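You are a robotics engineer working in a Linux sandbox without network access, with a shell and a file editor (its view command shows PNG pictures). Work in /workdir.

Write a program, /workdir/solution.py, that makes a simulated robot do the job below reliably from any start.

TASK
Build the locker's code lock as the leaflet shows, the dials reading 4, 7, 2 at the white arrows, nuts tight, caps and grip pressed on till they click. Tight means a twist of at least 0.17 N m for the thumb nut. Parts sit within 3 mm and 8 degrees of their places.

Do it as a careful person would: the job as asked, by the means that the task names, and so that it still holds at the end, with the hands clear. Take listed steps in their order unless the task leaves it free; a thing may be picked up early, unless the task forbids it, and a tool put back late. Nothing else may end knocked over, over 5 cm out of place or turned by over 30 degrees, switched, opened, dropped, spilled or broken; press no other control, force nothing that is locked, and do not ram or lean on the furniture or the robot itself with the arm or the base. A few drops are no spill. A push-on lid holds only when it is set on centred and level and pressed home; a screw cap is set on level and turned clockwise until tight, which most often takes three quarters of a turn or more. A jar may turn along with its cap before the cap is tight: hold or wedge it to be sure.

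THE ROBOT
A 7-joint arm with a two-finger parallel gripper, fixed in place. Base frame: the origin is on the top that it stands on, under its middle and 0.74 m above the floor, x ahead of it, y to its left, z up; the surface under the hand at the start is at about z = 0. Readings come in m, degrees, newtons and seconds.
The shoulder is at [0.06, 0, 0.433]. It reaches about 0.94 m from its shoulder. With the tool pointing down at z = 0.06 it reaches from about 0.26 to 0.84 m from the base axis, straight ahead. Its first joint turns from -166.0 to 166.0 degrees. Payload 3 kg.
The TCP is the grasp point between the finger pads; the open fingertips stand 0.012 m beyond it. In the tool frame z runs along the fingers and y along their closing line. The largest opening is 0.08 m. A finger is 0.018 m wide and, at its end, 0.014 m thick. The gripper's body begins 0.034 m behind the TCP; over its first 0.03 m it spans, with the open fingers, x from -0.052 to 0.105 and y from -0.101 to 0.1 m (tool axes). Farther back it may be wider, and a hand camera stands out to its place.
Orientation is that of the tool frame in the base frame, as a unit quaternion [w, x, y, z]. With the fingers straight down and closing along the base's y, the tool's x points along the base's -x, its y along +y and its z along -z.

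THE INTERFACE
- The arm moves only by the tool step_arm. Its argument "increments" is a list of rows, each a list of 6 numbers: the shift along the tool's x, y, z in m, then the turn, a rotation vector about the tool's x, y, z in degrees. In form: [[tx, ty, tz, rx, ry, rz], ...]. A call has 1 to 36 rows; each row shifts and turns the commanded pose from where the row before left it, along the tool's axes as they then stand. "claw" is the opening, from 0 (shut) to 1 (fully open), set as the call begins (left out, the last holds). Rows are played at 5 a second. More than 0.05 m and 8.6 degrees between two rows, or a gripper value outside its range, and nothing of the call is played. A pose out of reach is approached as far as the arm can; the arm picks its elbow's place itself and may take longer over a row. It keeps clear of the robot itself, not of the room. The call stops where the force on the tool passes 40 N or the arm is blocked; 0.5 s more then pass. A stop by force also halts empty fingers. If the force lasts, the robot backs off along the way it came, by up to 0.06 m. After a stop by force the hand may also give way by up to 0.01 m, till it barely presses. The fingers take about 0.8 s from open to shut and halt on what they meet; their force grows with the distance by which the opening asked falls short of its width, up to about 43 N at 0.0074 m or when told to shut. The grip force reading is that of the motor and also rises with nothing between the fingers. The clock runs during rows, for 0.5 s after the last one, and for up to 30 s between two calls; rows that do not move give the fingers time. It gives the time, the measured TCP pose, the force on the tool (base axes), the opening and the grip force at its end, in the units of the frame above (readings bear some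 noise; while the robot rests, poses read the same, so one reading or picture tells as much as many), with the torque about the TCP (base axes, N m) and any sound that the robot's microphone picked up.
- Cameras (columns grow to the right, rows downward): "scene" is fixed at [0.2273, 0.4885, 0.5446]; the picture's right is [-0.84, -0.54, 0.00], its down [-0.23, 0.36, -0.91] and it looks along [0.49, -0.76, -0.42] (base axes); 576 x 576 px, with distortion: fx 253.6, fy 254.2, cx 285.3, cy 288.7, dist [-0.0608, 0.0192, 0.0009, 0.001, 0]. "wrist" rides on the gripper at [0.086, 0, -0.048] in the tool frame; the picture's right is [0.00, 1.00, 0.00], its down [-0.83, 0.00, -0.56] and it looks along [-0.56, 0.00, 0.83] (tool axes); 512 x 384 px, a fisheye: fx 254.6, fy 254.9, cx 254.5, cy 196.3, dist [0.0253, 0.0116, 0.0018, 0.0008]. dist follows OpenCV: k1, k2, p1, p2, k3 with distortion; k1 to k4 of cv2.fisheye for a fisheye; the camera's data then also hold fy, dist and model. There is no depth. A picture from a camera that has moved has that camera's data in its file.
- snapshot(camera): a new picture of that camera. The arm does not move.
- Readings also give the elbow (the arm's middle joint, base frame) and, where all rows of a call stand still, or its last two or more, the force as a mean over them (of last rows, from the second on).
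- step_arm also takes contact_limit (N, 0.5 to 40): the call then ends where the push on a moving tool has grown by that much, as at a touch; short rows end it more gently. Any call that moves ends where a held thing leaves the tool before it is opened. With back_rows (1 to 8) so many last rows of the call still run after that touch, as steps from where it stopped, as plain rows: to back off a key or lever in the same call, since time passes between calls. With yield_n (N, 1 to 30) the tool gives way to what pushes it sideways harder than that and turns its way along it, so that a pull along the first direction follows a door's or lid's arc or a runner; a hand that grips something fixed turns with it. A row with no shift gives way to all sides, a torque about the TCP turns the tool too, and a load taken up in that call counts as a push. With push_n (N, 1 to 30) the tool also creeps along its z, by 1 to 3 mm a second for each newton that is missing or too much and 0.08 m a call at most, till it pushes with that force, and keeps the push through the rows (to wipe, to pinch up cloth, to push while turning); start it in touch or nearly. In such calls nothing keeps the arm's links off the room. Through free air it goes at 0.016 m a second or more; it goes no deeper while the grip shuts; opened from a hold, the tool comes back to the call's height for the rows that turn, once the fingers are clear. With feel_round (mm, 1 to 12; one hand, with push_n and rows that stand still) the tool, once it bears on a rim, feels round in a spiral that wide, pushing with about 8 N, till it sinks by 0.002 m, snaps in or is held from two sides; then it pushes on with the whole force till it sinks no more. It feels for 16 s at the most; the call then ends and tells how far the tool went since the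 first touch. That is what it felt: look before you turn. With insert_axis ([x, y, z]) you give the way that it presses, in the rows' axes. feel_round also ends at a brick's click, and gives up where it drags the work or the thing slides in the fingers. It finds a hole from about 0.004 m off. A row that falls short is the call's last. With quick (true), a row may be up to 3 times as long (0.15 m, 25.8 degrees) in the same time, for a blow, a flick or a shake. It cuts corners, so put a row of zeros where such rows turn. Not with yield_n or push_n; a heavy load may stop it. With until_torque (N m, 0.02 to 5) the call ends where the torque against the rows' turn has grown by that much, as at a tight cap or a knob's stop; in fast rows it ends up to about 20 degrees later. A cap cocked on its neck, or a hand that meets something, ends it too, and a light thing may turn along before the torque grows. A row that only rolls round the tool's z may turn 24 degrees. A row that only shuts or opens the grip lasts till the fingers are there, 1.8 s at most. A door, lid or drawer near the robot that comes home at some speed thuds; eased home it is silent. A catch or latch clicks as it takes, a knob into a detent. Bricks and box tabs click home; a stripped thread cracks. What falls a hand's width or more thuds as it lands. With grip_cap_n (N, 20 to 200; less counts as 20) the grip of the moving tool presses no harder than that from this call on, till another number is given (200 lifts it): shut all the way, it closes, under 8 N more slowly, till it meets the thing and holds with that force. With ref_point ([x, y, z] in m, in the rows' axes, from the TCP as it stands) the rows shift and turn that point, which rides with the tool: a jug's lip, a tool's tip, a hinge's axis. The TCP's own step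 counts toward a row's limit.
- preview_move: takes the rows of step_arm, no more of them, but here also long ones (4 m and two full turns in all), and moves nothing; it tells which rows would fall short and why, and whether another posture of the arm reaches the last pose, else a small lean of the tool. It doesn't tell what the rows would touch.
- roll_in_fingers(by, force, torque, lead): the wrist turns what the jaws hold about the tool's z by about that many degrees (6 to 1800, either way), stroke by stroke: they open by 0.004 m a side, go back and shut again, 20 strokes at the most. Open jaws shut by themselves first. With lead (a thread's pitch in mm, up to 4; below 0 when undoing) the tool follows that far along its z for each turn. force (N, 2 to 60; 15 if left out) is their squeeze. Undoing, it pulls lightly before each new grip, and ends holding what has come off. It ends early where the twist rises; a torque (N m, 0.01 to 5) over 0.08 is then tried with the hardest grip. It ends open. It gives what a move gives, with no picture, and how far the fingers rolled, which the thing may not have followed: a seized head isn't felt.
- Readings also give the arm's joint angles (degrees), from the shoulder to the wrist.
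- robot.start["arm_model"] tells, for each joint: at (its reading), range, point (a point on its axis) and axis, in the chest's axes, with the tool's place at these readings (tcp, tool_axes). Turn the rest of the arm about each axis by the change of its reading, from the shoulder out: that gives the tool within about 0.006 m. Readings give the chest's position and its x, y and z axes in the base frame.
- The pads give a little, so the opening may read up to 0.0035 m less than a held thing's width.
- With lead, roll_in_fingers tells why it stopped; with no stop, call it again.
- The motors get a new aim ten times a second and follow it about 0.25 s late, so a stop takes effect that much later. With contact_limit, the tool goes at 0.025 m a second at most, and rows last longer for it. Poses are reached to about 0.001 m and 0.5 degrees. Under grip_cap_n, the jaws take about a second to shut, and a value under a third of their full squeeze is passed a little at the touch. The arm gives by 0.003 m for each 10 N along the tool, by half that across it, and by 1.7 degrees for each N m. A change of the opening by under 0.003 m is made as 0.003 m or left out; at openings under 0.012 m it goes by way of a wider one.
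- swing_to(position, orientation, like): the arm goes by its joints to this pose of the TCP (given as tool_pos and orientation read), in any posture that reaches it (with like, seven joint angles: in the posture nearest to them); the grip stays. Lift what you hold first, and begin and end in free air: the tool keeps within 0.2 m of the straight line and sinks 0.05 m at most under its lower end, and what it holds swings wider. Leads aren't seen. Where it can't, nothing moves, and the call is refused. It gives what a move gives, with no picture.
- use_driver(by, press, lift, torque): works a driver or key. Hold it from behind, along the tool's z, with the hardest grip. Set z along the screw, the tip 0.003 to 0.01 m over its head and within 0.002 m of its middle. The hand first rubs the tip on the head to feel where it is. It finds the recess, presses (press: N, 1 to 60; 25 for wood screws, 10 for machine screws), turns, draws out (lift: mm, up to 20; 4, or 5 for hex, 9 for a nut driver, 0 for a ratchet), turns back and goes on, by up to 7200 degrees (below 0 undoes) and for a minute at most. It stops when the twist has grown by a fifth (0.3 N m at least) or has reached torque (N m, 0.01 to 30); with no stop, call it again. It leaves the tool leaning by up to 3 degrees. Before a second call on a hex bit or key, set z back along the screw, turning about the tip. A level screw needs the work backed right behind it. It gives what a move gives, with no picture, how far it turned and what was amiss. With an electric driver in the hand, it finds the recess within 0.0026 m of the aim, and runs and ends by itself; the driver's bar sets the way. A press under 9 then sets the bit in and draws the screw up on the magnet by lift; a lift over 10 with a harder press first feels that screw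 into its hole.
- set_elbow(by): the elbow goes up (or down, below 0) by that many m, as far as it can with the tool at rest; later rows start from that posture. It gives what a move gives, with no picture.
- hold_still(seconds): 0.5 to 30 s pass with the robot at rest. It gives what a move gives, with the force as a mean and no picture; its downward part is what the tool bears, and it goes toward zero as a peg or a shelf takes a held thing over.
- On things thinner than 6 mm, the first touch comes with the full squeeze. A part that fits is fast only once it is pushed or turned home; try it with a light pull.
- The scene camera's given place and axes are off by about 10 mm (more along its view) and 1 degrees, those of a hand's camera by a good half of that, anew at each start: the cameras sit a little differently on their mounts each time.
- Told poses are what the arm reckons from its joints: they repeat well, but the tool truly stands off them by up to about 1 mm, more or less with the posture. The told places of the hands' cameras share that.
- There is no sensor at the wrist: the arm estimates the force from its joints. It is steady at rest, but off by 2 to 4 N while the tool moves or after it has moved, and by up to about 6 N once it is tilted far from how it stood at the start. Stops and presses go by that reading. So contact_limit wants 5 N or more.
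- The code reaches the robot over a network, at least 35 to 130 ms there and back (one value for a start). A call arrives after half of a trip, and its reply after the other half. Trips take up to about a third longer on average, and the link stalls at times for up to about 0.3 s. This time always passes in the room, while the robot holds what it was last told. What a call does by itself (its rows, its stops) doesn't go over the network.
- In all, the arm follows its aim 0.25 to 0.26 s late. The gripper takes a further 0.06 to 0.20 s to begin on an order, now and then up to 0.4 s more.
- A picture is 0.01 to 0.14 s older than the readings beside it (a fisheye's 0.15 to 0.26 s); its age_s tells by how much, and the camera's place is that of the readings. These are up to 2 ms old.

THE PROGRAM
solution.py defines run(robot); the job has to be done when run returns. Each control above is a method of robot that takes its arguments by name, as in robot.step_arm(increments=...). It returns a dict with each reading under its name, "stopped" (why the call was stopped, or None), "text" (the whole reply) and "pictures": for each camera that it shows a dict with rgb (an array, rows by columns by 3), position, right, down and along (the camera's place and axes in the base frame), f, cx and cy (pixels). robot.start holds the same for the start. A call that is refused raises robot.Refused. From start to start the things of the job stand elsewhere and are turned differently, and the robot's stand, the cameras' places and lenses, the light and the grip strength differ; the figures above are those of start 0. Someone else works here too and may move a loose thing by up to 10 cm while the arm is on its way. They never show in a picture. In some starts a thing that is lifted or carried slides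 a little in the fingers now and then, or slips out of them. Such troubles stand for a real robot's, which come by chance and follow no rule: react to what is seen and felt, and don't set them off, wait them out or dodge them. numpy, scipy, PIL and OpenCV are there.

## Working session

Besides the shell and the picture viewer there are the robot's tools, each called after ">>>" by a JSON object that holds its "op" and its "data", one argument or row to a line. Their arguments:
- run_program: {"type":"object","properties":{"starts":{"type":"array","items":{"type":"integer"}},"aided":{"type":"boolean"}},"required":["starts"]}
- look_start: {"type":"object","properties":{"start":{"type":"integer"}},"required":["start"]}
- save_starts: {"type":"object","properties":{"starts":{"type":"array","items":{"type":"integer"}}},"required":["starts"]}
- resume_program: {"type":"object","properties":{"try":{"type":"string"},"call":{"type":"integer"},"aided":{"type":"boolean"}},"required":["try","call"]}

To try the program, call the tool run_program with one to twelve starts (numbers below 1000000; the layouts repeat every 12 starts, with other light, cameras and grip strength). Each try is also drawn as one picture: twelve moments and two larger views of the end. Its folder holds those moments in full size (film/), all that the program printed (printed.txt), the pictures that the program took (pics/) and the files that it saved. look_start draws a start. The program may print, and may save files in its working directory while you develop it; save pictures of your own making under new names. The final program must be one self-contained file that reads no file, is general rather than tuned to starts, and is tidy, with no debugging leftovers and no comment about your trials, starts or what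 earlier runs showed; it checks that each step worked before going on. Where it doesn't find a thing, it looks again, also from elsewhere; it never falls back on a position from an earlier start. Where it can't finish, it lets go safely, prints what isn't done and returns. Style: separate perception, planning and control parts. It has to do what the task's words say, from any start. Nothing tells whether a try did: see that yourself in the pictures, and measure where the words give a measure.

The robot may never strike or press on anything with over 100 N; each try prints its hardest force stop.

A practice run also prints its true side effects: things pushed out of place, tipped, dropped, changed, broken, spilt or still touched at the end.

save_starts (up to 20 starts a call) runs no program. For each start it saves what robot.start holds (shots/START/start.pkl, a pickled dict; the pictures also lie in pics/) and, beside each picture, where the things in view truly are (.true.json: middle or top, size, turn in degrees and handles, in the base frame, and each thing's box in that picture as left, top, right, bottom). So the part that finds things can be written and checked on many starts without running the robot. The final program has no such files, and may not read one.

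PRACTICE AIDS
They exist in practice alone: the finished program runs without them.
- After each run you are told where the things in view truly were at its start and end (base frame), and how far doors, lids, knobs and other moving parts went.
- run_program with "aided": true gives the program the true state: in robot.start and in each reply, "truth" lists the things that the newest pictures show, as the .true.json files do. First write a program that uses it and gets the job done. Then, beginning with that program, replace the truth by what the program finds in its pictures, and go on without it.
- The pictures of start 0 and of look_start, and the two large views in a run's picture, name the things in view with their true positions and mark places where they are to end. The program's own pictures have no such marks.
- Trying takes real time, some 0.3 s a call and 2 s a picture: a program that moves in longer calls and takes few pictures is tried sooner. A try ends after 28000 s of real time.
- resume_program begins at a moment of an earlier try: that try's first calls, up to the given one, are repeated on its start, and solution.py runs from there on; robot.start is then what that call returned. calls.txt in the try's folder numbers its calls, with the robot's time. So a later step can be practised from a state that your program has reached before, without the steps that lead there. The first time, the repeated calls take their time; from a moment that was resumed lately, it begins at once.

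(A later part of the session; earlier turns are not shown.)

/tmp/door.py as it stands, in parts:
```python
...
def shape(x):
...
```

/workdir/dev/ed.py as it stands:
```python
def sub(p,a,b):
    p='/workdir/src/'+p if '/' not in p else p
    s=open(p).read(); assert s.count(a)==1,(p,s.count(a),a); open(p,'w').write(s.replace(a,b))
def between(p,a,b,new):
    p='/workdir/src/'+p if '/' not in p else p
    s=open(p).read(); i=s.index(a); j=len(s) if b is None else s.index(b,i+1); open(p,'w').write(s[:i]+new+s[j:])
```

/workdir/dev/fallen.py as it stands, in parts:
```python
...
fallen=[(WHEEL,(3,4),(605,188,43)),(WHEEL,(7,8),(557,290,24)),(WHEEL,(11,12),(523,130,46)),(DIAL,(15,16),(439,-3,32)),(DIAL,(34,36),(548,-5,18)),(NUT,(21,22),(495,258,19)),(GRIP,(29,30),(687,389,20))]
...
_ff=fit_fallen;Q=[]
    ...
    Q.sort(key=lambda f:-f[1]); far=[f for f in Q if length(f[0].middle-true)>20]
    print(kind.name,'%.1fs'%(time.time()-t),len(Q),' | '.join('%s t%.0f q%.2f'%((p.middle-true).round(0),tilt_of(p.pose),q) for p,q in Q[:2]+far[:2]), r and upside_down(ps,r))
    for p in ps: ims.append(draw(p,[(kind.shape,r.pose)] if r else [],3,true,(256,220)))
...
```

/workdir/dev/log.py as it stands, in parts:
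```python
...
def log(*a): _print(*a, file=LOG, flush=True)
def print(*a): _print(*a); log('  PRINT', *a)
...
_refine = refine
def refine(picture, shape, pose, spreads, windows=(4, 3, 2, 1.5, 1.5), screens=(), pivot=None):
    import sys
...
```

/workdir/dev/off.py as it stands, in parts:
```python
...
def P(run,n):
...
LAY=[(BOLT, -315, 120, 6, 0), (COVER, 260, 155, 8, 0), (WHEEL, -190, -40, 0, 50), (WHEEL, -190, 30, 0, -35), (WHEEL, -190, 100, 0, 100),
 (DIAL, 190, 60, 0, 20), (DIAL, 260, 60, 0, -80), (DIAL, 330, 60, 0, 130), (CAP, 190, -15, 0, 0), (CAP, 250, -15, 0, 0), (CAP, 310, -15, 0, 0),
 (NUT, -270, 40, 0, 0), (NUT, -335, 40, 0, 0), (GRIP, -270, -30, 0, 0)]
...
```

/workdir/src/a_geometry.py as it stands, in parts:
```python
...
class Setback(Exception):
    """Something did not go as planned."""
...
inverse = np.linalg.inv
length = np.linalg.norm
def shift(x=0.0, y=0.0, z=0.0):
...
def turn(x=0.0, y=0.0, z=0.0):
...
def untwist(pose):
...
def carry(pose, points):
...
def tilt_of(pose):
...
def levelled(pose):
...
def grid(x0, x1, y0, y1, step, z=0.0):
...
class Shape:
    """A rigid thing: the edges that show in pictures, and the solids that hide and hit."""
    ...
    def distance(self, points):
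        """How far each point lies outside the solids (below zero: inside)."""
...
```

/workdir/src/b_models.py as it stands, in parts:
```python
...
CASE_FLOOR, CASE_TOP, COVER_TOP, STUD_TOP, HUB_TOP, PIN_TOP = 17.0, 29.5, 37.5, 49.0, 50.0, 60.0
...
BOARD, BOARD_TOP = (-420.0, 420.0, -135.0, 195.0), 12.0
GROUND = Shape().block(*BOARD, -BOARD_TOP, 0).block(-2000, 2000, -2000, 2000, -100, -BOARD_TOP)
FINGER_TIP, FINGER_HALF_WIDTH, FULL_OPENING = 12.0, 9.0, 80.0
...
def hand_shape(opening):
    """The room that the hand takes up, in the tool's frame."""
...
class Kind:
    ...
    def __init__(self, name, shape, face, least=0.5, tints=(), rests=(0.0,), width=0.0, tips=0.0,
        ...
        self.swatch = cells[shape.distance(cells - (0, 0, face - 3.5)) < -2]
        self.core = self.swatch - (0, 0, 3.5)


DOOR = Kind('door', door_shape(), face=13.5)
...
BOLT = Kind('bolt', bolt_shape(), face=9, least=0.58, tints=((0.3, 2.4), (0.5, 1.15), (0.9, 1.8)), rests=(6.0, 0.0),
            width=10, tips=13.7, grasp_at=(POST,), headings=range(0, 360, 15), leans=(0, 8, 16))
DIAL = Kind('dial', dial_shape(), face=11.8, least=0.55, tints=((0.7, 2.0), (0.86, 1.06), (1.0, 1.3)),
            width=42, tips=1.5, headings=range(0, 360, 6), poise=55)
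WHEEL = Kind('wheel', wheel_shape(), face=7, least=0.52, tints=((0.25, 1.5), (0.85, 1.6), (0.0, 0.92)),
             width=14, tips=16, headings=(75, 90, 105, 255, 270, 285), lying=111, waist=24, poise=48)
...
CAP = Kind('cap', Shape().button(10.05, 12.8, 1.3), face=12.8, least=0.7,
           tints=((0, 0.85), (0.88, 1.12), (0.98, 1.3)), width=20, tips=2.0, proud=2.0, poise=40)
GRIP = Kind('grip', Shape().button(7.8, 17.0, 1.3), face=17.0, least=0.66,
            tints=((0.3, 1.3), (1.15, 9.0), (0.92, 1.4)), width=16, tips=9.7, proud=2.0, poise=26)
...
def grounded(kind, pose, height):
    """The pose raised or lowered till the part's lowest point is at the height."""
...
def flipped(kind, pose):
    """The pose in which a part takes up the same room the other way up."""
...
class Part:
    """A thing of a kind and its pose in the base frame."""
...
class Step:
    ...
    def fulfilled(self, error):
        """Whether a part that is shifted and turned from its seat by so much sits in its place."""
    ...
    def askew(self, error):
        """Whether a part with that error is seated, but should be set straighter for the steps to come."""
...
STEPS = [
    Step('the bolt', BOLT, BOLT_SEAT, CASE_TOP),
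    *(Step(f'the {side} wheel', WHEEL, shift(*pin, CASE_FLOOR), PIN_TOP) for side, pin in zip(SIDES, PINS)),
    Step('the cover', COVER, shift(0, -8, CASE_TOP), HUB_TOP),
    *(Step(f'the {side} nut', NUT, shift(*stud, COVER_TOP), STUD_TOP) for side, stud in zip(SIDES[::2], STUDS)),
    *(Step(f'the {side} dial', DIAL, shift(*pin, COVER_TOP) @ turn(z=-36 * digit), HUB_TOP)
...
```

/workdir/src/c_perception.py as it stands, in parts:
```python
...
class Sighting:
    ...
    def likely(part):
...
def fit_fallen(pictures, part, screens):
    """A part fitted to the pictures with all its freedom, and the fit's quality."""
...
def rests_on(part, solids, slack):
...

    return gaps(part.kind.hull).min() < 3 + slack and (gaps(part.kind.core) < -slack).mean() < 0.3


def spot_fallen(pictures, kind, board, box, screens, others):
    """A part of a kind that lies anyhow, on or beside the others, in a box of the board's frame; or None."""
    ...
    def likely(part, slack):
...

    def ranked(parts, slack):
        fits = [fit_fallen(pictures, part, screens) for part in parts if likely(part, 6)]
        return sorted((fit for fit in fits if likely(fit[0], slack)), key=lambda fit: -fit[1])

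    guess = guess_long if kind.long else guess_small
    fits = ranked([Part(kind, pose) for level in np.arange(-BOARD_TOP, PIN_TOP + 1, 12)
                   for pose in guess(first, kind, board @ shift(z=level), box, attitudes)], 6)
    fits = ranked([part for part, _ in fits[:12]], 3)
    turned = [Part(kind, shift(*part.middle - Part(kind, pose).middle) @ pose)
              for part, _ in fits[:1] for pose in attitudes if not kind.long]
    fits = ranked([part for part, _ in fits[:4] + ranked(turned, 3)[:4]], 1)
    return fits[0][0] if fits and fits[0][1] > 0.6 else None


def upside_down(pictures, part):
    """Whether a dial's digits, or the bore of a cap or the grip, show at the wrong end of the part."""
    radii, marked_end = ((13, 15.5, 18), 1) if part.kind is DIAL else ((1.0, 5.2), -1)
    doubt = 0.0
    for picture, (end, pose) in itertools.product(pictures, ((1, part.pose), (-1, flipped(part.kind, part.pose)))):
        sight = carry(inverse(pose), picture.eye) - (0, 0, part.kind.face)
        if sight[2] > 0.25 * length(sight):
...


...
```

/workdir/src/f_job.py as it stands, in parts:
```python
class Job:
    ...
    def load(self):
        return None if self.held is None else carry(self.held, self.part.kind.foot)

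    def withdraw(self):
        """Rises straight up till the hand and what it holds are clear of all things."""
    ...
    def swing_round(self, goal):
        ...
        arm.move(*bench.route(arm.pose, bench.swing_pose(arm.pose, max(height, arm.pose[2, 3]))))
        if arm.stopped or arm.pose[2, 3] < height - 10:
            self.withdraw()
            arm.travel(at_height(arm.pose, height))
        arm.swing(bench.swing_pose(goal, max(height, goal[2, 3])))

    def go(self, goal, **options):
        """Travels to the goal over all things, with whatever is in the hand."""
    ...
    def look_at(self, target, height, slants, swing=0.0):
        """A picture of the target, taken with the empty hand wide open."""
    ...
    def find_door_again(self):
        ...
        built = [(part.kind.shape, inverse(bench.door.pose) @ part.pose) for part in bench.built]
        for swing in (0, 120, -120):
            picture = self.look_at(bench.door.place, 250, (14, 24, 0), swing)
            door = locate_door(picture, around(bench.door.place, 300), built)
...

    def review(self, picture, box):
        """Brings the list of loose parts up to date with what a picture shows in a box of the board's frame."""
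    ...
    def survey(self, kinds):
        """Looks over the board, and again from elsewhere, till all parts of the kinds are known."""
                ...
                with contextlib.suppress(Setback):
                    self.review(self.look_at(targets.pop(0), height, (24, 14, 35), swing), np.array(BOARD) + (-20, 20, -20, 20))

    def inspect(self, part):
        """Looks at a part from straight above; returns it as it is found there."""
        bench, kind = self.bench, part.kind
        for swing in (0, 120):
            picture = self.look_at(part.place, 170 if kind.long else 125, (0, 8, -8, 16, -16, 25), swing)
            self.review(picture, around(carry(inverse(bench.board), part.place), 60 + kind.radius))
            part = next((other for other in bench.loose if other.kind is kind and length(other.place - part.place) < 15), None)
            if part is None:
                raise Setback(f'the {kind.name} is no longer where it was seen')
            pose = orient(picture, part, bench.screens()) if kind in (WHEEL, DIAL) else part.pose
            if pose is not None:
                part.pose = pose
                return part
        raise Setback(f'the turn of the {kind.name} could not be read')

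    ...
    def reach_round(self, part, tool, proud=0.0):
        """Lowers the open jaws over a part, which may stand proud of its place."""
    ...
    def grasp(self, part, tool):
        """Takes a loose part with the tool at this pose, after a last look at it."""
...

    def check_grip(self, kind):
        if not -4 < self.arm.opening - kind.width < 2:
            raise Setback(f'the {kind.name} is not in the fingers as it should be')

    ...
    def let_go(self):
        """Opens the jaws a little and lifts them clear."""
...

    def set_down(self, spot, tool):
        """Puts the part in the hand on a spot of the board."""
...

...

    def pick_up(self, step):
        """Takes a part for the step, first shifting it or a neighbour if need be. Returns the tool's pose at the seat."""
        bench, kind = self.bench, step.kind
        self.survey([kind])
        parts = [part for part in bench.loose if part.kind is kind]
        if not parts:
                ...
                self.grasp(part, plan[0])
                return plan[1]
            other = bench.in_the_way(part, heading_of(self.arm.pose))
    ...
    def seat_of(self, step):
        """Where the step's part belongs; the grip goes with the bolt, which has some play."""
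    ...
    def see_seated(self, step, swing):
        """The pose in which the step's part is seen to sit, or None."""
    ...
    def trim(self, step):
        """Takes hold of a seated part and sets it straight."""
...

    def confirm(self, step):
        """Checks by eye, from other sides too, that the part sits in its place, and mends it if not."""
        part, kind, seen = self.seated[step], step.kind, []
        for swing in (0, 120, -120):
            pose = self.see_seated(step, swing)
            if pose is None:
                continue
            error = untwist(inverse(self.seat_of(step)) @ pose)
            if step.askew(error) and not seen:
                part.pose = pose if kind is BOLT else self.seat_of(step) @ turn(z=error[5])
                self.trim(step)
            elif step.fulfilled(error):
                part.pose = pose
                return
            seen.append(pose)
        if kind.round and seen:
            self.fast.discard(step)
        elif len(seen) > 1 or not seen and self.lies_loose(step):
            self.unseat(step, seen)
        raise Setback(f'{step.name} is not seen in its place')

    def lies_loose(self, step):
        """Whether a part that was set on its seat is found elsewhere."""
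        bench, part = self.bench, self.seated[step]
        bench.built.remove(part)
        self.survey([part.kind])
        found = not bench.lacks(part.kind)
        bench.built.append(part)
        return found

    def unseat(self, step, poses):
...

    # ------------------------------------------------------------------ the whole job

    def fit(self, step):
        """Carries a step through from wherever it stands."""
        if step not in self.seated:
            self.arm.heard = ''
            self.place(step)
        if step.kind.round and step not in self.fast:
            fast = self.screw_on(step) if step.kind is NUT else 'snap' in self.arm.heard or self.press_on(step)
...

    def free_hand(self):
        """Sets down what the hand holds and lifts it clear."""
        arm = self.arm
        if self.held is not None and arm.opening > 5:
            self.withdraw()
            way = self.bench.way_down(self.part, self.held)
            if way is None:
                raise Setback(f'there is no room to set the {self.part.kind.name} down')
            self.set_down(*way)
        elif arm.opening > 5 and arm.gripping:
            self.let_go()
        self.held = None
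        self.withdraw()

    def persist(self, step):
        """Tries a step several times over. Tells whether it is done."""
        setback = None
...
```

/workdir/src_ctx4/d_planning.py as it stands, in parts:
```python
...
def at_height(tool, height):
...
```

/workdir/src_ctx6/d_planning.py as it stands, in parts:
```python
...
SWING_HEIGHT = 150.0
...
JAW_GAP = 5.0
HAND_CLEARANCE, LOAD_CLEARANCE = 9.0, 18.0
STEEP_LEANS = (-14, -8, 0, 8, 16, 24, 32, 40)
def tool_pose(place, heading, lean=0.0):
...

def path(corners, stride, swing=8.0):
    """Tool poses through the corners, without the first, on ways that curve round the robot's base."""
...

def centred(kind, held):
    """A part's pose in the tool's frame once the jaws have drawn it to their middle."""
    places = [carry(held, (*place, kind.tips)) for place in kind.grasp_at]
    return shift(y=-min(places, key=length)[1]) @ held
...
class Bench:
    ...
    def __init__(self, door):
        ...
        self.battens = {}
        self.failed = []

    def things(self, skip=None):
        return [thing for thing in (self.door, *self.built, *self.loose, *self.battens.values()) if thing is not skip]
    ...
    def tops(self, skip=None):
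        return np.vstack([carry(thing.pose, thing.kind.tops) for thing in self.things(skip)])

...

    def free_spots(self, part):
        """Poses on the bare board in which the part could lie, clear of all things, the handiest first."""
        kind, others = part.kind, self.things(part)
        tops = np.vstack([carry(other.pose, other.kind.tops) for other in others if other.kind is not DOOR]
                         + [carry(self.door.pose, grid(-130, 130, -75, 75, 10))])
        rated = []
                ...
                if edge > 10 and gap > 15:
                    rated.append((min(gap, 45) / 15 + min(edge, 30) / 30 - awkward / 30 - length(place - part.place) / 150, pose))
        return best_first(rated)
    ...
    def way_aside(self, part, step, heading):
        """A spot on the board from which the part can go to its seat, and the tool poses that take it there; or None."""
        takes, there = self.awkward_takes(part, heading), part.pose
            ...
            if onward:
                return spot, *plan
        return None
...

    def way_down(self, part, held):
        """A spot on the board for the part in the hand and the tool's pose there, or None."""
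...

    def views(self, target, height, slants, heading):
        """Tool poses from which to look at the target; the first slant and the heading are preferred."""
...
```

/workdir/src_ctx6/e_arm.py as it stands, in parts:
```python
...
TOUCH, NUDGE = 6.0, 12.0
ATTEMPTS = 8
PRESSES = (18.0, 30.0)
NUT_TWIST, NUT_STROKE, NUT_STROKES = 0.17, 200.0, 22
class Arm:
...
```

```bash
cd /workdir && python3 - <<'E'
exec(open('dev/ed.py').read())
sub('b_models.py','''        self.core = self.swatch - (0, 0, 3.5)
''','''        cells = np.vstack([self.swatch * (1, 1, 0) + (0, 0, z) for z in np.arange(3.5, self.height, 4.0)])
        self.core = cells[shape.distance(cells) < -2]
''')
sub('c_perception.py','< -slack).mean() < 0.3','< -slack).mean() < 0.2')
E
cat >> dev/fallen.py <<'E'
kind,ns,true=fallen[2];ps=[P('031','p%d'%n) for n in ns]
for dz in (-9,-7,-5,-3,0,3,5,7,9):
    e=ps[0].eye; b=np.array(true)-(0,0,16.5-7); q=b+(e-b)*dz/(e[2]-b[2]); p=Part(WHEEL,shift(*q)@shift(z=-7)); o=[]
    for i in range(3):
        p,qq=_ff(ps,p,screens); o.append('%s t%.0f q%.2f'%((p.middle-true).round(0),tilt_of(p.pose),qq))
    print(dz,*o)
E
python3 dev/fallen.py
```

```text
wheel 8.5s 77 [ 1.  1. -1.] t1 q0.72 | [ 1.  1. -1.] t1 q0.72 | [ -1.  81. -14.] t33 q0.64 | [ -1.  80. -13.] t33 q0.64 False
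wheel 8.3s 70 [-8.  1.  1.] t112 q0.82 | [-8.  1.  1.] t112 q0.82 | [-20.   3. -13.] t107 q0.46 | [-20.   3. -14.] t107 q0.46 False
wheel 7.0s 35 [ -6.  -3. -25.] t142 q0.66 | [ -5.  -3. -25.] t146 q0.66 | [ -6.  -3. -25.] t142 q0.66 | [ -5.  -3. -25.] t146 q0.66 None
dial 10.0s 74 [1. 0. 0.] t1 q0.92 | [1. 0. 0.] t1 q0.91 | [ 13. -16. -14.] t93 q0.56 | [ 13. -16. -14.] t93 q0.55 False
dial 5.7s 75 [0. 0. 0.] t0 q0.86 | [ 0.  0. -0.] t0 q0.86 | [-27. 109.  48.] t90 q0.59 | [-27. 109.  48.] t90 q0.58 True
thumb nut 5.2s 100 [ 0.  0. -0.] t2 q0.84 | [ 0.  0. -0.] t2 q0.84 | [ -12. -123.   15.] t93 q0.48 | [ -12. -123.   14.] t92 q0.47 False
grip 5.0s 47 [ 1.  1. -0.] t92 q0.89 | [-0.  2. -0.] t88 q0.89 False
-9 [ 3.  1. -8.] t7 q0.47 [ 7.  5. -7.] t26 q0.40 [ 7.  5. -7.] t27 q0.40
-7 [-2.  1. -6.] t8 q0.54 [-0.  1. -1.] t2 q0.73 [-0.  1. -1.] t2 q0.73
-5 [ 0.  1. -7.] t1 q0.51 [ 0.  0. -7.] t1 q0.50 [-0.  1. -7.] t3 q0.64
-3 [-0.  1. -1.] t2 q0.73 [-0.  1. -1.] t2 q0.73 [-0.  1. -1.] t2 q0.73
0 [-0.  1. -1.] t2 q0.73 [-0.  1. -1.] t2 q0.73 [-0.  1. -1.] t2 q0.73
3 [ 0.  1. -0.] t2 q0.63 [-0.  1. -1.] t2 q0.73 [-0.  1. -1.] t2 q0.73
5 [0. 1. 2.] t3 q0.55 [ 0.  1. -0.] t2 q0.71 [-0.  1. -1.] t2 q0.73
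7 [1. 1. 3.] t3 q0.55 [ 0.  1. -0.] t2 q0.63 [-0.  1. -1.] t2 q0.72
9 [1. 0. 7.] t4 q0.49 [1. 1. 3.] t3 q0.54 [ 0.  1. -0.] t2 q0.63
```

```bash
cd /workdir && python3 - <<'E'
exec(open('dev/ed.py').read())
between('c_perception.py','    def ranked(parts, slack):','def upside_down(','''    def ranked(parts, slack):
        fits = [fit_fallen(pictures, part, screens) for part in parts if likely(part, 7)]
        return sorted((fit for fit in fits if likely(fit[0], slack)), key=lambda fit: -fit[1])

    def along_sight(part):
        sight = first.eye - part.middle
        return [Part(kind, shift(*sight * lift / sight[2]) @ part.pose) for lift in (-8, -4, 0, 4, 8)]

    def turned(part):
        return [Part(kind, shift(*part.middle - Part(kind, pose).middle) @ pose) for pose in attitudes if not kind.long]

    guess = guess_long if kind.long else guess_small
    fits = ranked([Part(kind, pose) for level in np.arange(-BOARD_TOP, PIN_TOP + 1, 12)
                   for pose in guess(first, kind, board @ shift(z=level), box, attitudes)], 4)
    for count, variants in ((10, along_sight), (1, turned), (3, along_sight)):
        fits = ranked([part for part, _ in fits[:4]] + [other for part, _ in fits[:count] for other in variants(part)], 1.5)
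    return fits[0][0] if fits and fits[0][1] > 0.6 else None


''')
s=open('dev/fallen.py').read().split('kind,ns,true=fallen[2]')[0].replace("r and upside_down(ps,r))","'=>',r and ((r.middle-true).round(0),round(tilt_of(r.pose)),upside_down(ps,r)))")
open('dev/fallen.py','w').write(s)
E
python3 dev/fallen.py
```

```text
wheel 10.4s 132 [ 1.  1. -1.] t1 q0.73 | [ 1.  1. -1.] t2 q0.73 | [ -1.  81. -14.] t33 q0.64 | [ -1.  80. -13.] t33 q0.64 => (array([ 1.,  1., -1.]), 2, False)
wheel 10.2s 125 [-8.  1.  1.] t112 q0.82 | [-8.  1.  1.] t112 q0.82 | [-20.   3. -13.] t107 q0.46 | [-36.  34.  -1.] t105 q0.42 => (array([-8.,  1.,  1.]), 112, False)
wheel 9.4s 110 [-0.  1. -0.] t2 q0.76 | [-0.  1. -1.] t2 q0.76 | [ -6.  -3. -25.] t142 q0.66 | [ -6.  -3. -25.] t142 q0.66 => (array([-0.,  1., -0.]), 2, False)
dial 11.6s 129 [1. 0. 0.] t1 q0.92 | [1. 0. 0.] t1 q0.92 | [29. 55. 30.] t94 q0.66 | [ 12. -17. -18.] t91 q0.57 => (array([1., 0., 0.]), 1, np.False_)
dial 7.3s 126 [0. 0. 0.] t0 q0.86 | [0. 0. 0.] t0 q0.86 | [-27. 109.  48.] t90 q0.59 | [-27. 109.  48.] t90 q0.59 => (array([ 0.,  0., -0.]), 0, np.True_)
thumb nut 6.5s 155 [ 0.  0. -0.] t2 q0.85 | [ 0.  0. -0.] t2 q0.84 | [59. -3. -6.] t96 q0.49 | [ -11. -123.   16.] t99 q0.49 => (array([ 0.,  0., -0.]), 2, False)
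grip 5.8s 90 [-0.  2. -0.] t88 q0.89 | [-0.  2. -0.] t88 q0.89 => (array([-0.,  2., -0.]), 88, False)
```

```bash
cd /workdir && for d in runs/030_* runs/02[3-9]_*; do [ -f $d/log.txt ] && echo $d $(sed '/^STEP 0/q' $d/log.txt | grep -c "pic .* survey") $(grep -c "pic .* survey" $d/log.txt); done; cat dev/plan.py dev/surv.py dev/heldtest.py; grep -n "left the tool" runs/*/log.txt | cut -c1-220
```

```text
runs/030_start43 3 3
runs/030_start44 3 3
runs/030_start46 3 6
runs/030_start47 3 6
runs/030_start48 3 5
runs/030_start49 3 4
runs/030_start50 4 4
runs/030_start51 3 81
runs/023_start28 4 18
runs/023_start30 4 4
runs/023_start31 3 3
runs/023_start32 3 3
runs/023_start35 3 3
runs/023_start37 3 4
runs/024_start28 0 0
runs/025_start30 0 0
runs/026_start28 13 117
runs/026_start32 12 108
runs/027_start32 8 8
runs/028_start40 4 4
runs/028_start43 3 6
runs/028_start44 3 3
runs/028_start45 3 6
runs/029_start32 3 3
exec(open('/workdir/dev/off.py').read())
cal=pickle.load(open('/workdir/dev/cal18.pkl','rb'))
for s in sorted(cal):
    door=cal[s][0]; b=Bench(door); t=time.time()
    b.update([Part(k,door@shift(x,y,z)@turn(z=a)) for k,x,y,z,a in LAY],[])
    out=[]
    for step in STEPS:
        part=min([p for p in b.loose if p.kind is step.kind],key=lambda p:length(p.place-door[:3,3]))
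        v=b.views(part.place,170 if part.kind.long else 125,(0,8,-8,16,-16,25),0)
        note='' if v else 'NOVIEW'
        if v:
            eye=carry(v[0],CAMERA_AT); sl=np.degrees(np.arctan2(length(eye[:2]-part.place[:2]),eye[2]-part.place[2]))
            if sl>5: note+='v%.0f'%sl
        plan=b.grasp_for(part,step,0)
        if plan is None:
            w=b.way_aside(part,step,0)
            note+='FAIL' if w is None else 'stage%.0f(r%.0f h%.0f tip%.0f)'%(lean_of(w[1]),distance_out(part.place),heading_of(w[1])-bearing_of(part.place),np.degrees(np.arcsin(w[1][2,0])))
        elif lean_of(plan[0])>1: note+='lean%.0f'%lean_of(plan[0])
        if note: out.append(step.name[4:]+':'+note)
        b.loose.remove(part); b.built.append(Part(step.kind,door@step.seat))
    print(s%12,'%.0fs'%(time.time()-t),'; '.join(out))
exec(open('/workdir/dev/off.py').read())
import re
print({k.name:len(k.swatch) for k in KINDS})
for d in sorted(glob.glob('/workdir/runs/%s*'%sys.argv[1])):
    run=d.split('/')[-1]; txt=open(d+'/log.txt').read().split('STEP 0')[0]
    _,corr,board,door,*_=S(run,0); b=Bench(board); t=time.time(); out=[]
    for n in re.findall(r'pic (\d+) survey',txt):
        p=P(run,'p'+n); f=spot_parts(p,board,np.array(BOARD)+(-20,20,-20,20),b.screens()); ghosts=[]; good=''
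        for q in f:
            x,y,z=carry(inverse(board),q.place)
            m=[k for k,X,Y,Z,a in LAY if k is q.kind and np.hypot(X-x,Y-y)<5]
            if m: good+=q.kind.name[0]
            else: ghosts.append('%s(%.0f %.0f %.0f)'%(q.kind.name,x,y,z))
        miss=[k.name+'%d'%X for k,X,Y,Z,a in LAY if in_view(p,Part(k,board@shift(X,Y,Z)),b.screens()) and not any(q.kind is k and length(q.place-carry(board,(X,Y,Z)))<8 for q in f)]
        out.append('%s:%d%s%s'%(n,len(good),' GHOST%s'%ghosts if ghosts else '',' MISS%s'%miss if miss else ''))
    print(run,'%.0fs'%(time.time()-t),' '.join(out))
exec(open('/workdir/dev/off.py').read())
import re
from multiprocessing import Pool
def cases(pat):
    for d in sorted(glob.glob('/workdir/runs/%s*'%pat)):
        run=d.split('/')[-1]; lines=open(d+'/log.txt').read().splitlines(); step=0
        for i,l in enumerate(lines):
            if l.startswith('STEP'): step=int(l.split()[1])
            m=re.match(r'  pic (\d+) aim',l)
            if m and i+1<len(lines) and lines[i+1].startswith('    held') and not STEPS[step].kind.long:
                v=lines[i+1].split(); yield run,step,int(m[1]),[float(x) for x in v[1:4]],[float(x) for x in v[5:11]],float(v[-1])
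def one(c):
    run,step,n,h,ch,q=c; p=P(run,'p%d'%n); st=S(run,step); k=STEPS[step].kind
    goal=st[3]@STEPS[step].seat
    held=inverse(p.tool)@goal; held[:3,3]=h
    R=turn(x=180); yaw=yaw_of(inverse(R)@held); held=shift(*h)@R@turn(z=yaw)
    T,q2=fit_held(p,k,held)
    q0=refine(p,k.shape,p.tool@held,(0.15,0.15,0.15,0.1,0.2,0.001 if k.round else 1),pivot=p.tool)[1]
    e=untwist(T@inverse(held))
    return c,e,q2,q0
if __name__=='__main__':
    cs=[c for pat in sys.argv[1:] for c in cases(pat)]
    with Pool(2) as pool:
        for c,e,q2,q0 in pool.map(one,cs):
            if max(abs(np.array(c[4][:5])))>0.55 or abs(e[:5]).max()>0.55: print(c[0],STEPS[c[1]].name,c[2],'old',np.array(c[4])[[0,2,4]],c[5],'new',e[[0,2,4]].round(1),'q %.2f (still %.2f)'%(q2,q0))
    print(len(cs))
runs/020_start24/log.txt:48:    !! t158 stopped in row 6: the held thing left the tool; the commanded pose is now the measured one [] op 0.0 at 578.2 219.3 104.5
runs/020_start24/log.txt:49:  SETBACK stopped in row 6: the held thing left the tool; the commanded pose is now the measured one
runs/020_start24/log.txt:50:  PRINT the middle wheel: stopped in row 6: the held thing left the tool; the commanded pose is now the measured one
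runs/023_start35/log.txt:158:    !! t810 stopped in row 16: the held thing left the tool; the commanded pose is now the measured one [] op 0.0 at 304.5 330.4 92.0
runs/023_start35/log.txt:159:    TRAVEL stopped in row 16: the held thing left the tool; the commanded pose is now the measured one from 319.7 159.9 27.0 h214(rel 182) lean 0 [39.4, 40.4, -11.6, 158.6, -22.5, -19.9, -162
runs/023_start35/log.txt:160:  SETBACK stopped in row 16: the held thing left the tool; the commanded pose is now the measured one
runs/023_start35/log.txt:161:  PRINT the middle dial: stopped in row 16: the held thing left the tool; the commanded pose is now the measured one
runs/028_start45/log.txt:162:    !! t581 stopped in row 7: the held thing left the tool; the commanded pose is now the measured one [] op 0.0 at 261.4 524.3 87.6
runs/028_start45/log.txt:163:    TRAVEL stopped in row 7: the held thing left the tool; the commanded pose is now the measured one from 241.7 600.0 26.1 h134(rel 61) lean 0 [78.2, 54.7, -4.6, 101.2, 9.0, 24.2, -67.1] to 
runs/028_start45/log.txt:164:  SETBACK stopped in row 7: the held thing left the tool; the commanded pose is now the measured one
runs/028_start45/log.txt:165:  PRINT the right nut: stopped in row 7: the held thing left the tool; the commanded pose is now the measured one
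runs/029_start32/log.txt:195:    !! t1758 stopped in row 3: the held thing left the tool; the commanded pose is now the measured one [] op 0.0 at 654.4 166.5 68.9
runs/030_start46/log.txt:104:    !! t356 stopped in row 6: the held thing left the tool; the commanded pose is now the measured one [] op 10.8 at 429.7 -157.5 63.5
runs/030_start46/log.txt:105:    TRAVEL stopped in row 6: the held thing left the tool; the commanded pose is now the measured one from 400.7 -207.9 33.9 h46(rel 77) lean 0 [-31.7, 38.2, 0.3, 146.6, 0.6, -5.1, -77.5] to 
runs/030_start46/log.txt:106:  SETBACK stopped in row 6: the held thing left the tool; the commanded pose is now the measured one
runs/030_start46/log.txt:107:  PRINT the cover: stopped in row 6: the held thing left the tool; the commanded pose is now the measured one
runs/030_start46/log.txt:165:    !! t667 stopped in row 8: the held thing left the tool; the commanded pose is now the measured one [] op 0.0 at 641.4 248.8 49.3
runs/030_start46/log.txt:166:    TRAVEL stopped in row 8: the held thing left the tool; the commanded pose is now the measured one from 721.2 283.1 25.0 h166(rel 143) lean 0 [9.9, 69.9, 17.6, 71.9, -25.2, 41.9, -130.5] t
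runs/030_start46/log.txt:167:  SETBACK stopped in row 8: the held thing left the tool; the commanded pose is now the measured one
runs/030_start46/log.txt:168:  PRINT the right nut: stopped in row 8: the held thing left the tool; the commanded pose is now the measured one
runs/030_start48/log.txt:21:    !! t104 stopped in row 8: the held thing left the tool; the commanded pose is now the measured one [] op 0.0 at 736.7 230.6 80.6
runs/030_start48/log.txt:22:    TRAVEL stopped in row 8: the held thing left the tool; the commanded pose is now the measured one from 826.0 258.9 46.3 h164(rel 145) lean 16 [20.7, 80.7, -1.7, 47.8, -12.2, 39.0, -134.8] 
runs/030_start48/log.txt:23:  SETBACK stopped in row 8: the held thing left the tool; the commanded pose is now the measured one
runs/030_start48/log.txt:24:  PRINT the bolt: stopped in row 8: the held thing left the tool; the commanded pose is now the measured one
runs/030_start48/log.txt:232:    !! t1038 stopped in row 32: the held thing left the tool; the commanded pose is now the measured one [] op 0.0 at 467.0 -6.5 59.8
runs/030_start48/log.txt:233:    TRAVEL stopped in row 32: the held thing left the tool; the commanded pose is now the measured one from 385.8 -75.7 25.6 h-12(rel 1) lean 0 [-12.0, 39.5, -2.7, 155.3, -7.4, -15.0, 5.0] to
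runs/030_start48/log.txt:234:  SETBACK stopped in row 32: the held thing left the tool; the commanded pose is now the measured one
runs/030_start48/log.txt:235:  PRINT the middle dial: stopped in row 32: the held thing left the tool; the commanded pose is now the measured one
runs/030_start51/log.txt:68:    !! t229 stopped in row 28: the held thing left the tool; the commanded pose is now the measured one [] op 0.0 at 630.3 62.7 63.4
runs/030_start51/log.txt:69:    TRAVEL stopped in row 28: the held thing left the tool; the commanded pose is now the measured one from 522.5 154.3 114.9 h84(rel 65) lean 0 [42.3, 30.6, -18.8, 135.4, 32.5, 18.0, -88.8] t
runs/030_start51/log.txt:70:  PRINT the right wheel: stopped in row 28: the held thing left the tool; the commanded pose is now the measured one
```

```bash
cd /workdir && python3 - <<'E'
exec(open('dev/ed.py').read())
# ---------------- planning
sub('d_planning.py','''def path(corners,''','''def steady(tool):
    """Whether the wrist is bent enough to lean the tool that far without flipping over."""
    bend = posture_for(tool)[0][5]
    sideways = abs(lean_of(tool) * np.sin(np.radians(twirl_of(tool))))
    return lean_of(tool) < 18 or bend > 5 + 0.7 * sideways


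def path(corners,''')
sub('d_planning.py','''def centred(kind, held):''','''def fallen_holds(part):
    """Tool poses in which the jaws close across a fallen part, in groups that go from deep to shallow."""
    kind, axis = part.kind, part.pose[:3, 2]
    if kind.long:
        return [[part.pose @ hold] for hold in holds_of(kind, STEEP_LEANS, kind.tips)]
    waist = carry(part.pose, (0, 0, kind.waist))
    headings = np.degrees(np.arctan2(axis[1], axis[0])) + np.arange(0, 360, 15)
    return [[tool_pose(waist + (0, 0, lift), heading, lean) for lift in (0, 3, 6, 9)]
            for heading in headings if abs(turn(z=heading)[:3, 1] @ axis) < 0.2 for lean in range(-24, 57, 8)]


def releases(kind, held):
    """The ways to let a held part go over a level, the best first: fault, rank, pose and the pose it rocks into.

    With rank 0 it ends upright, with rank 1 on its side, with rank 2 on its head.
    """
    corners, ways = hand_shape(kind.width + 2 * JAW_GAP).corners(), []
    for rank, (rest, play) in enumerate(((0, kind.poise), (kind.lying, 70 - kind.poise), (180, kind.poise))):
        for side, offset in itertools.product((1, -1) if rank == 1 else (1,), np.arange(-54, 55, 6)):
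            if abs(offset) > play or kind.long and rank:
                continue
            pose, landing = (grounded(kind, turn(*held[1, :3] * side * tilt), 0) for tilt in (rest + offset, rest))
            tool = pose @ inverse(held)
            drop = max(0.0, -carry(tool, corners)[:, 2].min())
            if drop < 8 and lean_of(tool) < 62:
                fault = 10 * rank + 4 * abs(offset) / (play + 1) + drop / 3 + lean_of(tool) / 40
                ways.append((fault, rank, shift(z=drop) @ pose, landing))
    return sorted(ways, key=lambda way: way[0])


def centred(kind, held):''')
sub('d_planning.py','''    places = [carry(held, (*place, kind.tips)) for place in kind.grasp_at]''','''    places = [carry(held, (*place, kind.tips)) for place in kind.grasp_at]''')
sub('d_planning.py','''        self.failed = []
''','''        self.failed = []
        self.last_seen = {}
''')
sub('d_planning.py','''        return np.vstack([carry(thing.pose, thing.kind.tops) for thing in self.things(skip)])''','''        return np.vstack([thing.tops for thing in self.things(skip)])''')
sub('d_planning.py','''    def free_spots(self, part):
        """Poses on the bare board in which the part could lie, clear of all things, the handiest first."""
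        kind, others = part.kind, self.things(part)
        tops = np.vstack([carry(other.pose, other.kind.tops) for other in others if other.kind is not DOOR]
''','''    def free_spots(self, part, room=45.0):
        """Poses on the bare board in which the part could stand, best with so much room around, the handiest first."""
        kind, others = part.kind, self.things(part)
        tops = np.vstack([other.tops for other in others if other.kind is not DOOR]
''')
sub('d_planning.py','min(gap, 45) / 15','min(gap, room) / 15')
between('d_planning.py','    def way_down(self, part, held):','    def views(','''    def ways_down(self, part, held, spots):
        """Ways to set a held part on one of the spots, the best first: rank, the tool's pose and the part as it comes to lie."""
        hand, tops = hand_shape(part.kind.width + 2 * JAW_GAP), self.tops(part)
        for _, rank, pose, landing in releases(part.kind, held)[:5]:
            for spot in itertools.islice((turned for spot in spots for turned in alike(part.kind, spot)), 1500):
                tool = spot @ pose @ inverse(held)
                if steady(tool) and self.merit(tool, hand, tops) > 1:
                    yield rank, tool, Part(part.kind, spot @ landing)

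    def fallen_takes(self, part, skip):
        """The ways to take a fallen part, the most promising first: the rank of its best release and the tool's pose."""
        hand, rated = hand_shape(part.kind.width + 2 * JAW_GAP), []
        tops, corners = np.vstack([self.tops(skip), carry(part.pose, part.kind.hull)]), hand.corners()
        for tools in fallen_holds(part):
            for tool in tools:
                aloft = GROUND.distance(carry(inverse(self.board) @ tool, corners)).min() > 0.5
                if aloft and steady(tool) and ease_of(shift(z=30) @ tool) >= 0 and np.isfinite(merit := self.merit(tool, hand, tops)):
                    rated += [(merit - lean_of(tool) / 40 - fault, (rank, tool))
                              for fault, rank, _, _ in releases(part.kind, inverse(tool) @ part.pose)[:1]]
                    break
        return best_first(rated)

    def way_up(self, part):
        """Tool poses that take a fallen part to the board and leave it upright or easier to stand up; or None."""
        spots = self.free_spots(part, 110)
        for _, up in self.fallen_takes(part, part)[:8]:
            for rank, down, landed in itertools.islice(self.ways_down(part, inverse(up) @ part.pose, spots), 30):
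                if rank == 0 or any(onward < rank for onward, _ in self.fallen_takes(landed, part)):
                    return up, down
        return None

''')
# ---------------- job
sub('e_arm.py','ATTEMPTS = 8','ATTEMPTS = 12')
sub('f_job.py','carry(self.held, self.part.kind.foot)','carry(self.held, self.part.kind.hull)')
sub('f_job.py','''        if arm.stopped or arm.pose[2, 3] < height - 10:
            self.withdraw()
            arm.travel(at_height(arm.pose, height))
''','''        for _ in range(4):
            if arm.pose[2, 3] < height - 10:
                arm.move(at_height(arm.pose, height))
        if arm.pose[2, 3] < (SWING_HEIGHT + height) / 2 - 10:
            raise Setback('the hand does not get high enough to swing')
''')
sub('f_job.py','''    def inspect(self, part):
        """Looks at a part from straight above; returns it as it is found there."""
        bench, kind = self.bench, part.kind
        for swing in (0, 120):
            picture = self.look_at(part.place, 170 if kind.long else 125, (0, 8, -8, 16, -16, 25), swing)
''','''    def see_fallen(self, kind, pictures, place, reach):
        bench = self.bench
        box = around(carry(inverse(bench.board), place), reach)
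        return spot_fallen(pictures, kind, bench.board, box, bench.screens(), bench.things())

    def examine(self, part):
        """Looks at a fallen part from all sides; returns it as it is found there, or None."""
        kind = part.kind
        pictures = [self.look_at(part.middle, 170 if kind.long else 125, (32, 24, 40, 14), swing) for swing in (0, 120, 120)]
        part = self.see_fallen(kind, pictures, part.middle, 20)
        return Part(kind, flipped(kind, part.pose)) if part is not None and upside_down(pictures, part) else part

    def search(self, kind, places):
        """Looks at the places in turn for missing parts of a kind, and stands those that have fallen on the board."""
        for place in places:
            part = None
            with contextlib.suppress(Setback):
                if self.bench.lacks(kind):
                    pictures = [self.look_at(place, 210, (14, 24, 0, 35))]
                    self.review(pictures[0], WHOLE_BOARD)
                if self.bench.lacks(kind):
                    pictures.append(self.look_at(place, 170, (30, 22, 38), 120))
                    part = self.see_fallen(kind, pictures, place, 100)
                    part = part and self.examine(part)
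            if part is not None:
                self.retrieve(part)

    def gather(self, kind):
        """Makes sure that all parts of a kind are known, looking first where one was last seen."""
        bench = self.bench
        last = bench.last_seen.pop(kind, None)
        if last is not None:
            self.search(kind, [np.r_[last[:2], bench.board[2, 3]]])
        self.survey([kind])
        start = self.arm.pose[:3, 3] if last is None else last
        self.search(kind, sorted(carry(bench.board, grid(-375, 375, -160, 140, 150)), key=lambda place: length(place - start)))

    def inspect(self, part):
        """Looks at a part from straight above; returns it as it is found there."""
        bench, kind = self.bench, part.kind
        bench.last_seen[kind] = part.place
        for swing in (0, 120):
            picture = self.look_at(part.place, 170 if kind.long else 125, (0, 8, -8, 16, -16, 25), swing)
''')
sub('f_job.py','''                raise Setback(f'the {kind.name} is no longer where it was seen')
''','''                raise Setback(f'the {kind.name} is no longer where it was seen')
            if upside_down([picture], part):
                bench.loose.remove(part)
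                self.retrieve(Part(kind, flipped(kind, part.pose)))
                raise Setback(f'the {kind.name} lay upside down')
''')
sub('f_job.py','swing), np.array(BOARD) + (-20, 20, -20, 20))','swing), WHOLE_BOARD)')
sub('b_models.py','''GROUND = Shape()''','''WHOLE_BOARD = np.array(BOARD) + (-20, 20, -20, 20)
GROUND = Shape()''')
between('f_job.py','    def set_down(self, spot, tool):','    def pick_up(self, step):','''    def set_down(self, tool):
        """Puts the part in the hand on the board, with the tool at this pose."""
        part = self.part
        self.go(shift(z=LOAD_CLEARANCE) @ tool)
        self.arm.sink(shift(z=-3) @ tool, TOUCH)
        part.pose = at_height(levelled(self.arm.pose @ self.held), self.bench.board[2, 3])
        self.bench.loose.append(part)
        self.let_go()

    def set_aside(self, part):
        """Shifts a part to a spot from which it can go to its seat."""
        step = next(step for step in STEPS if step.kind is part.kind and step not in self.seated)
        way = self.bench.way_aside(part, step, heading_of(self.arm.pose))
        if way is None:
            raise Setback(f'the {part.kind.name} lies where it cannot be taken')
        self.grasp(part, way[0])
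        self.set_down(way[1])

    def retrieve(self, part):
        """Takes a fallen part and sets it on the board, upright if that can be done in one go."""
        arm, bench, kind = self.arm, self.bench, part.kind
        print(f'a {kind.name} has fallen and is taken up again')
        bench.last_seen[kind] = part.place
        way = bench.way_up(part)
        if way is None:
            raise Setback(f'the {kind.name} lies where it cannot be taken')
        up, down = way
        bench.loose.append(part)
        try:
            self.go(shift(z=kind.height + 20) @ up, claw=(kind.width + 2 * JAW_GAP) / FULL_OPENING)
            self.reach_round(part, up)
        finally:
            bench.loose.remove(part)
        arm.jaws(0)
        self.check_grip(kind, 6)
        self.part, self.held = part, inverse(up) @ part.pose
        self.set_down(down)

''')
sub('f_job.py','''    def check_grip(self, kind):
        if not -4 < self.arm.opening - kind.width < 2:''','''    def check_grip(self, kind, slack=2.0):
        if not -4 < self.arm.opening - kind.width < slack:''')
sub('f_job.py','''        self.survey([kind])
        parts = [part''','''        self.gather(kind)
        parts = [part''')
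sub('d_planning.py','''        """A spot on the board from which the part can go to its seat, and the tool poses that take it there; or None."""''','''        """Tool poses that take the part to a spot on the board from which it can go to its seat; or None."""''')
sub('d_planning.py','return spot, *plan','return plan')
between('f_job.py','    def confirm(self, step):','    # ------------------------------------------------------------------ the whole job','''    def confirm(self, step):
        """Checks by eye, from other sides too, that the part sits in its place, and mends it if not."""
        part, kind, seen = self.seated[step], step.kind, []
        for swing in SWINGS:
            pose = self.see_seated(step, swing)
            if pose is None:
                continue
            error = untwist(inverse(self.seat_of(step)) @ pose)
            if (step.askew(error) or step in self.done and not step.fulfilled(error)) and not seen:
                part.pose = pose if kind is BOLT else self.seat_of(step) @ turn(z=error[5])
                self.trim(step)
            elif step.fulfilled(error):
                part.pose = pose
                return
            seen.append(pose)
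        if step in self.fast and not seen:
            return
        if kind.round:
            self.fast.discard(step)
        elif len(seen) != 1 and step not in self.done:
            self.unseat(step, seen)
        raise Setback(f'{step.name} is not seen in its place')

    def unseat(self, step, poses=()):
        """Counts a part as loose again, at the last of the poses in which it was seen, or else as missing."""
        self.bench.built.remove(self.seated.pop(step))
        self.bench.loose += [Part(step.kind, pose) for pose in poses[-1:]]
        self.bench.last_seen[step.kind] = self.seat_of(step)[:3, 3]

''')
sub('f_job.py','''        """Carries a step through from wherever it stands."""
        if step not in self.seated:''','''        """Carries a step through from wherever it stands."""
        loosely_set = step.kind.round and step in self.seated and step not in self.fast
        if loosely_set and all(self.see_seated(step, swing) is None for swing in SWINGS):
            self.unseat(step)
        if step not in self.seated:''')
between('f_job.py','    def free_hand(self):','    def persist(','''    def free_hand(self):
        """Sets down what the hand holds and lifts it clear."""
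        arm, bench = self.arm, self.bench
        if self.held is None and arm.opening > 1.5 and arm.gripping:
            self.let_go()
        self.withdraw()
        if self.held is not None and arm.opening > 5:
            _, tool, _ = next(bench.ways_down(self.part, self.held, bench.free_spots(self.part)), (None,) * 3)
            if tool is None:
                raise Setback(f'there is no room to set the {self.part.kind.name} down')
            self.set_down(tool)
        elif self.held is not None:
            bench.last_seen[self.part.kind] = arm.pose[:3, 3]
            self.held = None

''')
sub('e_arm.py','PRESSES =','SWINGS = (0, 120, -120)\nPRESSES =')
sub('f_job.py','''        for swing in (0, 120, -120):
            picture = self.look_at(bench.door.place''','''        for swing in SWINGS:
            picture = self.look_at(bench.door.place''')
sub('/workdir/dev/log.py','''def refine(picture, shape''','''def refine(picture, shape''')
E
grep -n "set_down\|way_down\|lies_loose\|set_aside" src/*.py; cat > dev/upplan.py <<'E'
exec(open('/workdir/dev/off.py').read())
cal=pickle.load(open('/workdir/dev/cal18.pkl','rb'))
rng=np.random.default_rng(int(sys.argv[1])); from multiprocessing import Pool
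def one(i):
    rng=np.random.default_rng(i)
    door=cal[rng.choice(sorted(cal))][0]; b=Bench(door); t=time.time()
    b.update([Part(k,door@shift(x,y,z)@turn(z=a)) for k,x,y,z,a in LAY],[])
    n=rng.choice([1,2,3,5,6,7,8,9,10,11,12,13,13])
    for step in STEPS[:n+1]:
        part=min([p for p in b.loose if p.kind is step.kind],key=lambda p:length(p.place-door[:3,3]))
        b.loose.remove(part)
        if step is not STEPS[n]: b.built.append(Part(step.kind,door@step.seat))
    kind=part.kind; home=carry(inverse(door),part.place); solids=[(GROUND,door)]+[(o.kind.shape,o.pose) for o in b.things()]
    tilt=rng.choice([0,kind.lying,kind.lying]+[180]*(kind in (DIAL,CAP,GRIP)))
    for _ in range(200):
        xy=home[:2]+rng.random()*(STEPS[n].seat[:2,3]-home[:2])+rng.normal(0,30,2)
        for z in (0,14,17,37.5):
            p=Part(kind,door@shift(*xy)@grounded(kind,turn(z=rng.uniform(0,360))@turn(y=tilt),z))
            g=np.min([s.distance(carry(inverse(T)@p.pose,np.vstack([kind.hull,kind.core]))) for s,T in solids],0)
            gm=np.min([s.distance(carry(inverse(T),[p.middle*(1,1,0)+(0,0,door[2,3]+z)])) for s,T in solids])
            if g.min()>-0.3 and gm<1: break
        else: continue
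        break
    out='%d %s tilt %d at %s r%.0f:'%(i,kind.name,tilt,np.r_[xy,z].round(),distance_out(p.place))
    for r in range(4):
        w=b.way_up(p)
        if w is None: out+=' FAIL'; break
        pose=w[1]@inverse(w[0])@p.pose; tl=tilt_of(pose)
        out+=' [%.0f h%.0f -> %.0f h%.0f r%.0f tilt %.0f drop %.0f]'%(lean_of(w[0])*np.sign(w[0][2,0]),twirl_of(w[0]),lean_of(w[1])*np.sign(w[1][2,0]),twirl_of(w[1]),distance_out(w[1][:3,3]),tl,carry(pose,kind.hull)[:,2].min()-door[2,3])
        if tl<=kind.poise+3: break
        ax=pose[:3,2]; rest=kind.lying if tl<180-kind.poise-1 else 180
        p=Part(kind,grounded(kind,shift(*pose[:3,3])@turn(z=np.degrees(np.arctan2(ax[1],ax[0])))@turn(y=rest),door[2,3]))
    return out+' %.0fs'%(time.time()-t)
with Pool(2) as pool:
    for o in pool.imap(one,range(int(sys.argv[1]),int(sys.argv[2]))): print(o,flush=True)
E
OMP_NUM_THREADS=1 timeout 550 python3 dev/upplan.py 0 40
```

```text
src/f_job.py:229:    def set_down(self, tool):
src/f_job.py:238:    def set_aside(self, part):
src/f_job.py:245:        self.set_down(way[1])
src/f_job.py:265:        self.set_down(down)
src/f_job.py:282:            self.set_aside(part if other is part else self.inspect(other))
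src/f_job.py:502:            self.set_down(tool)
0 cap tilt 90 at [183. -30.   0.] r251: [0 h23 -> 54 h82 r516 tilt 36 drop 4] 0s
1 dial tilt 180 at [183.  79.   0.] r396: FAIL 60s
2 thumb nut tilt 0 at [-202.   56.    0.] r606: [0 h103 -> 0 h-88 r628 tilt 0 drop 0] 1s
3 wheel tilt 0 at [-162.  -46.    0.] r596: [0 h-74 -> 0 h36 r632 tilt 0 drop -0] 1s
4 grip tilt 180 at [-102.   19.   38.] r617: [48 h63 -> -18 h155 r334 tilt 114 drop 1] [-8 h-25 -> 58 h-39 r337 tilt 24 drop 7] 8s
5 cap tilt 0 at [189.  28.   0.] r331: [0 h145 -> 0 h-16 r333 tilt 0 drop 0] 0s
6 dial tilt 90 at [160.  69.   0.] r405: [56 h-17 -> -16 h-106 r513 tilt 18 drop 0] 0s
7 cap tilt 90 at [-63. -55.  14.] r503: FAIL 0s
8 thumb nut tilt 0 at [-208.  -44.    0.] r734: [0 h58 -> 0 h-65 r618 tilt 0 drop 0] 1s
9 grip tilt 180 at [-202.   14.    0.] r691: [-16 h171 -> 50 h-95 r692 tilt 114 drop 1] [56 h85 -> -22 h-95 r692 tilt 12 drop 3] 3s
10 grip tilt 90 at [-18. -34.  38.] r463: FAIL 0s
11 wheel tilt 111 at [-156.  -44.    0.] r686: FAIL 1s
12 thumb nut tilt 90 at [-215.   80.    0.] r365: [56 h40 -> -10 h-0 r469 tilt 24 drop 0] 0s
13 grip tilt 180 at [ 33. -37.  38.] r357: [-16 h136 -> 50 h63 r609 tilt 114 drop 1] [-16 h63 -> 50 h47 r612 tilt 24 drop 0] 1s
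14 cap tilt 90 at [241. -32.   0.] r344: [40 h7 -> -20 h144 r368 tilt 30 drop 1] 0s
15 cap tilt 90 at [-12.  64.  14.] r505: [0 h11 -> 54 h71 r566 tilt 36 drop 2] 0s
16 dial tilt 180 at [161.  32.   0.] r342: FAIL 60s
17 cap tilt 0 at [127. -62.  14.] r422: [0 h-30 -> 0 h163 r333 tilt 0 drop 0] 1s
18 dial tilt 0 at [ 89. 104.   0.] r416: [0 h159 -> 0 h49 r453 tilt 0 drop 0] 1s
19 dial tilt 90 at [106.  64.  14.] r634: [-16 h80 -> 50 h-61 r620 tilt 24 drop 1] 0s
20 thumb nut tilt 0 at [-239.   47.    0.] r635: [0 h101 -> 0 h-91 r628 tilt 0 drop 0] 1s
21 cap tilt 90 at [176.  -4.   0.] r379: [-8 h-41 -> 52 h-50 r383 tilt 30 drop 1] 0s
22 thumb nut tilt 90 at [-81.  50.  14.] r557: [56 h-33 -> -4 h-83 r629 tilt 30 drop -0] 0s
23 cap tilt 90 at [148.   0.   0.] r366: FAIL 0s
24 thumb nut tilt 90 at [-15.  -4.  38.] r502: [40 h60 -> -26 h-99 r638 tilt 24 drop 1] 0s
25 wheel tilt 111 at [-206.   79.    0.] r623: [-24 h107 -> 57 h73 r637 tilt 30 drop -0] 1s
26 dial tilt 90 at [289.  96.   0.] r333: [-8 h-81 -> 52 h-10 r366 tilt 30 drop -0] 0s
27 cap tilt 0 at [187.  13.   0.] r344: [0 h13 -> 0 h-72 r538 tilt 0 drop 0] 0s
28 grip tilt 0 at [ -9. -37.  38.] r493: [0 h33 -> 0 h24 r582 tilt 0 drop 0] 1s
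29 wheel tilt 111 at [-167.   -2.    0.] r619: [8 h13 -> 8 h36 r599 tilt 111 drop -0] [-16 h36 -> 59 h65 r614 tilt 36 drop 0] 1s
30 thumb nut tilt 90 at [-260.   27.    0.] r763: [-24 h-62 -> 36 h26 r632 tilt 30 drop 0] 0s
31 grip tilt 90 at [-128.    7.   14.] r517: FAIL 0s
32 wheel tilt 111 at [-80.  44.  14.] r496: FAIL 1s
33 dial tilt 90 at [-27. -40.  38.] r407: [-16 h102 -> 50 h68 r630 tilt 24 drop 1] 0s
34 wheel tilt 0 at [-119.   44.   14.] r619: [0 h101 -> 0 h-106 r630 tilt 0 drop 0] 1s
35 thumb nut tilt 90 at [90. 39. 14.] r427: FAIL 0s
36 wheel tilt 111 at [17. 46. 14.] r496: FAIL 1s
37 cap tilt 90 at [253.  15.   0.] r303: [48 h-59 -> -12 h129 r396 tilt 30 drop 0] 0s
38 dial tilt 90 at [209.   6.   0.] r303: [16 h67 -> -26 h-101 r514 tilt 48 drop 0] 0s
39 dial tilt 0 at [199.  17.   0.] r309: [0 h119 -> 0 h-73 r480 tilt 0 drop 0] 1s
```

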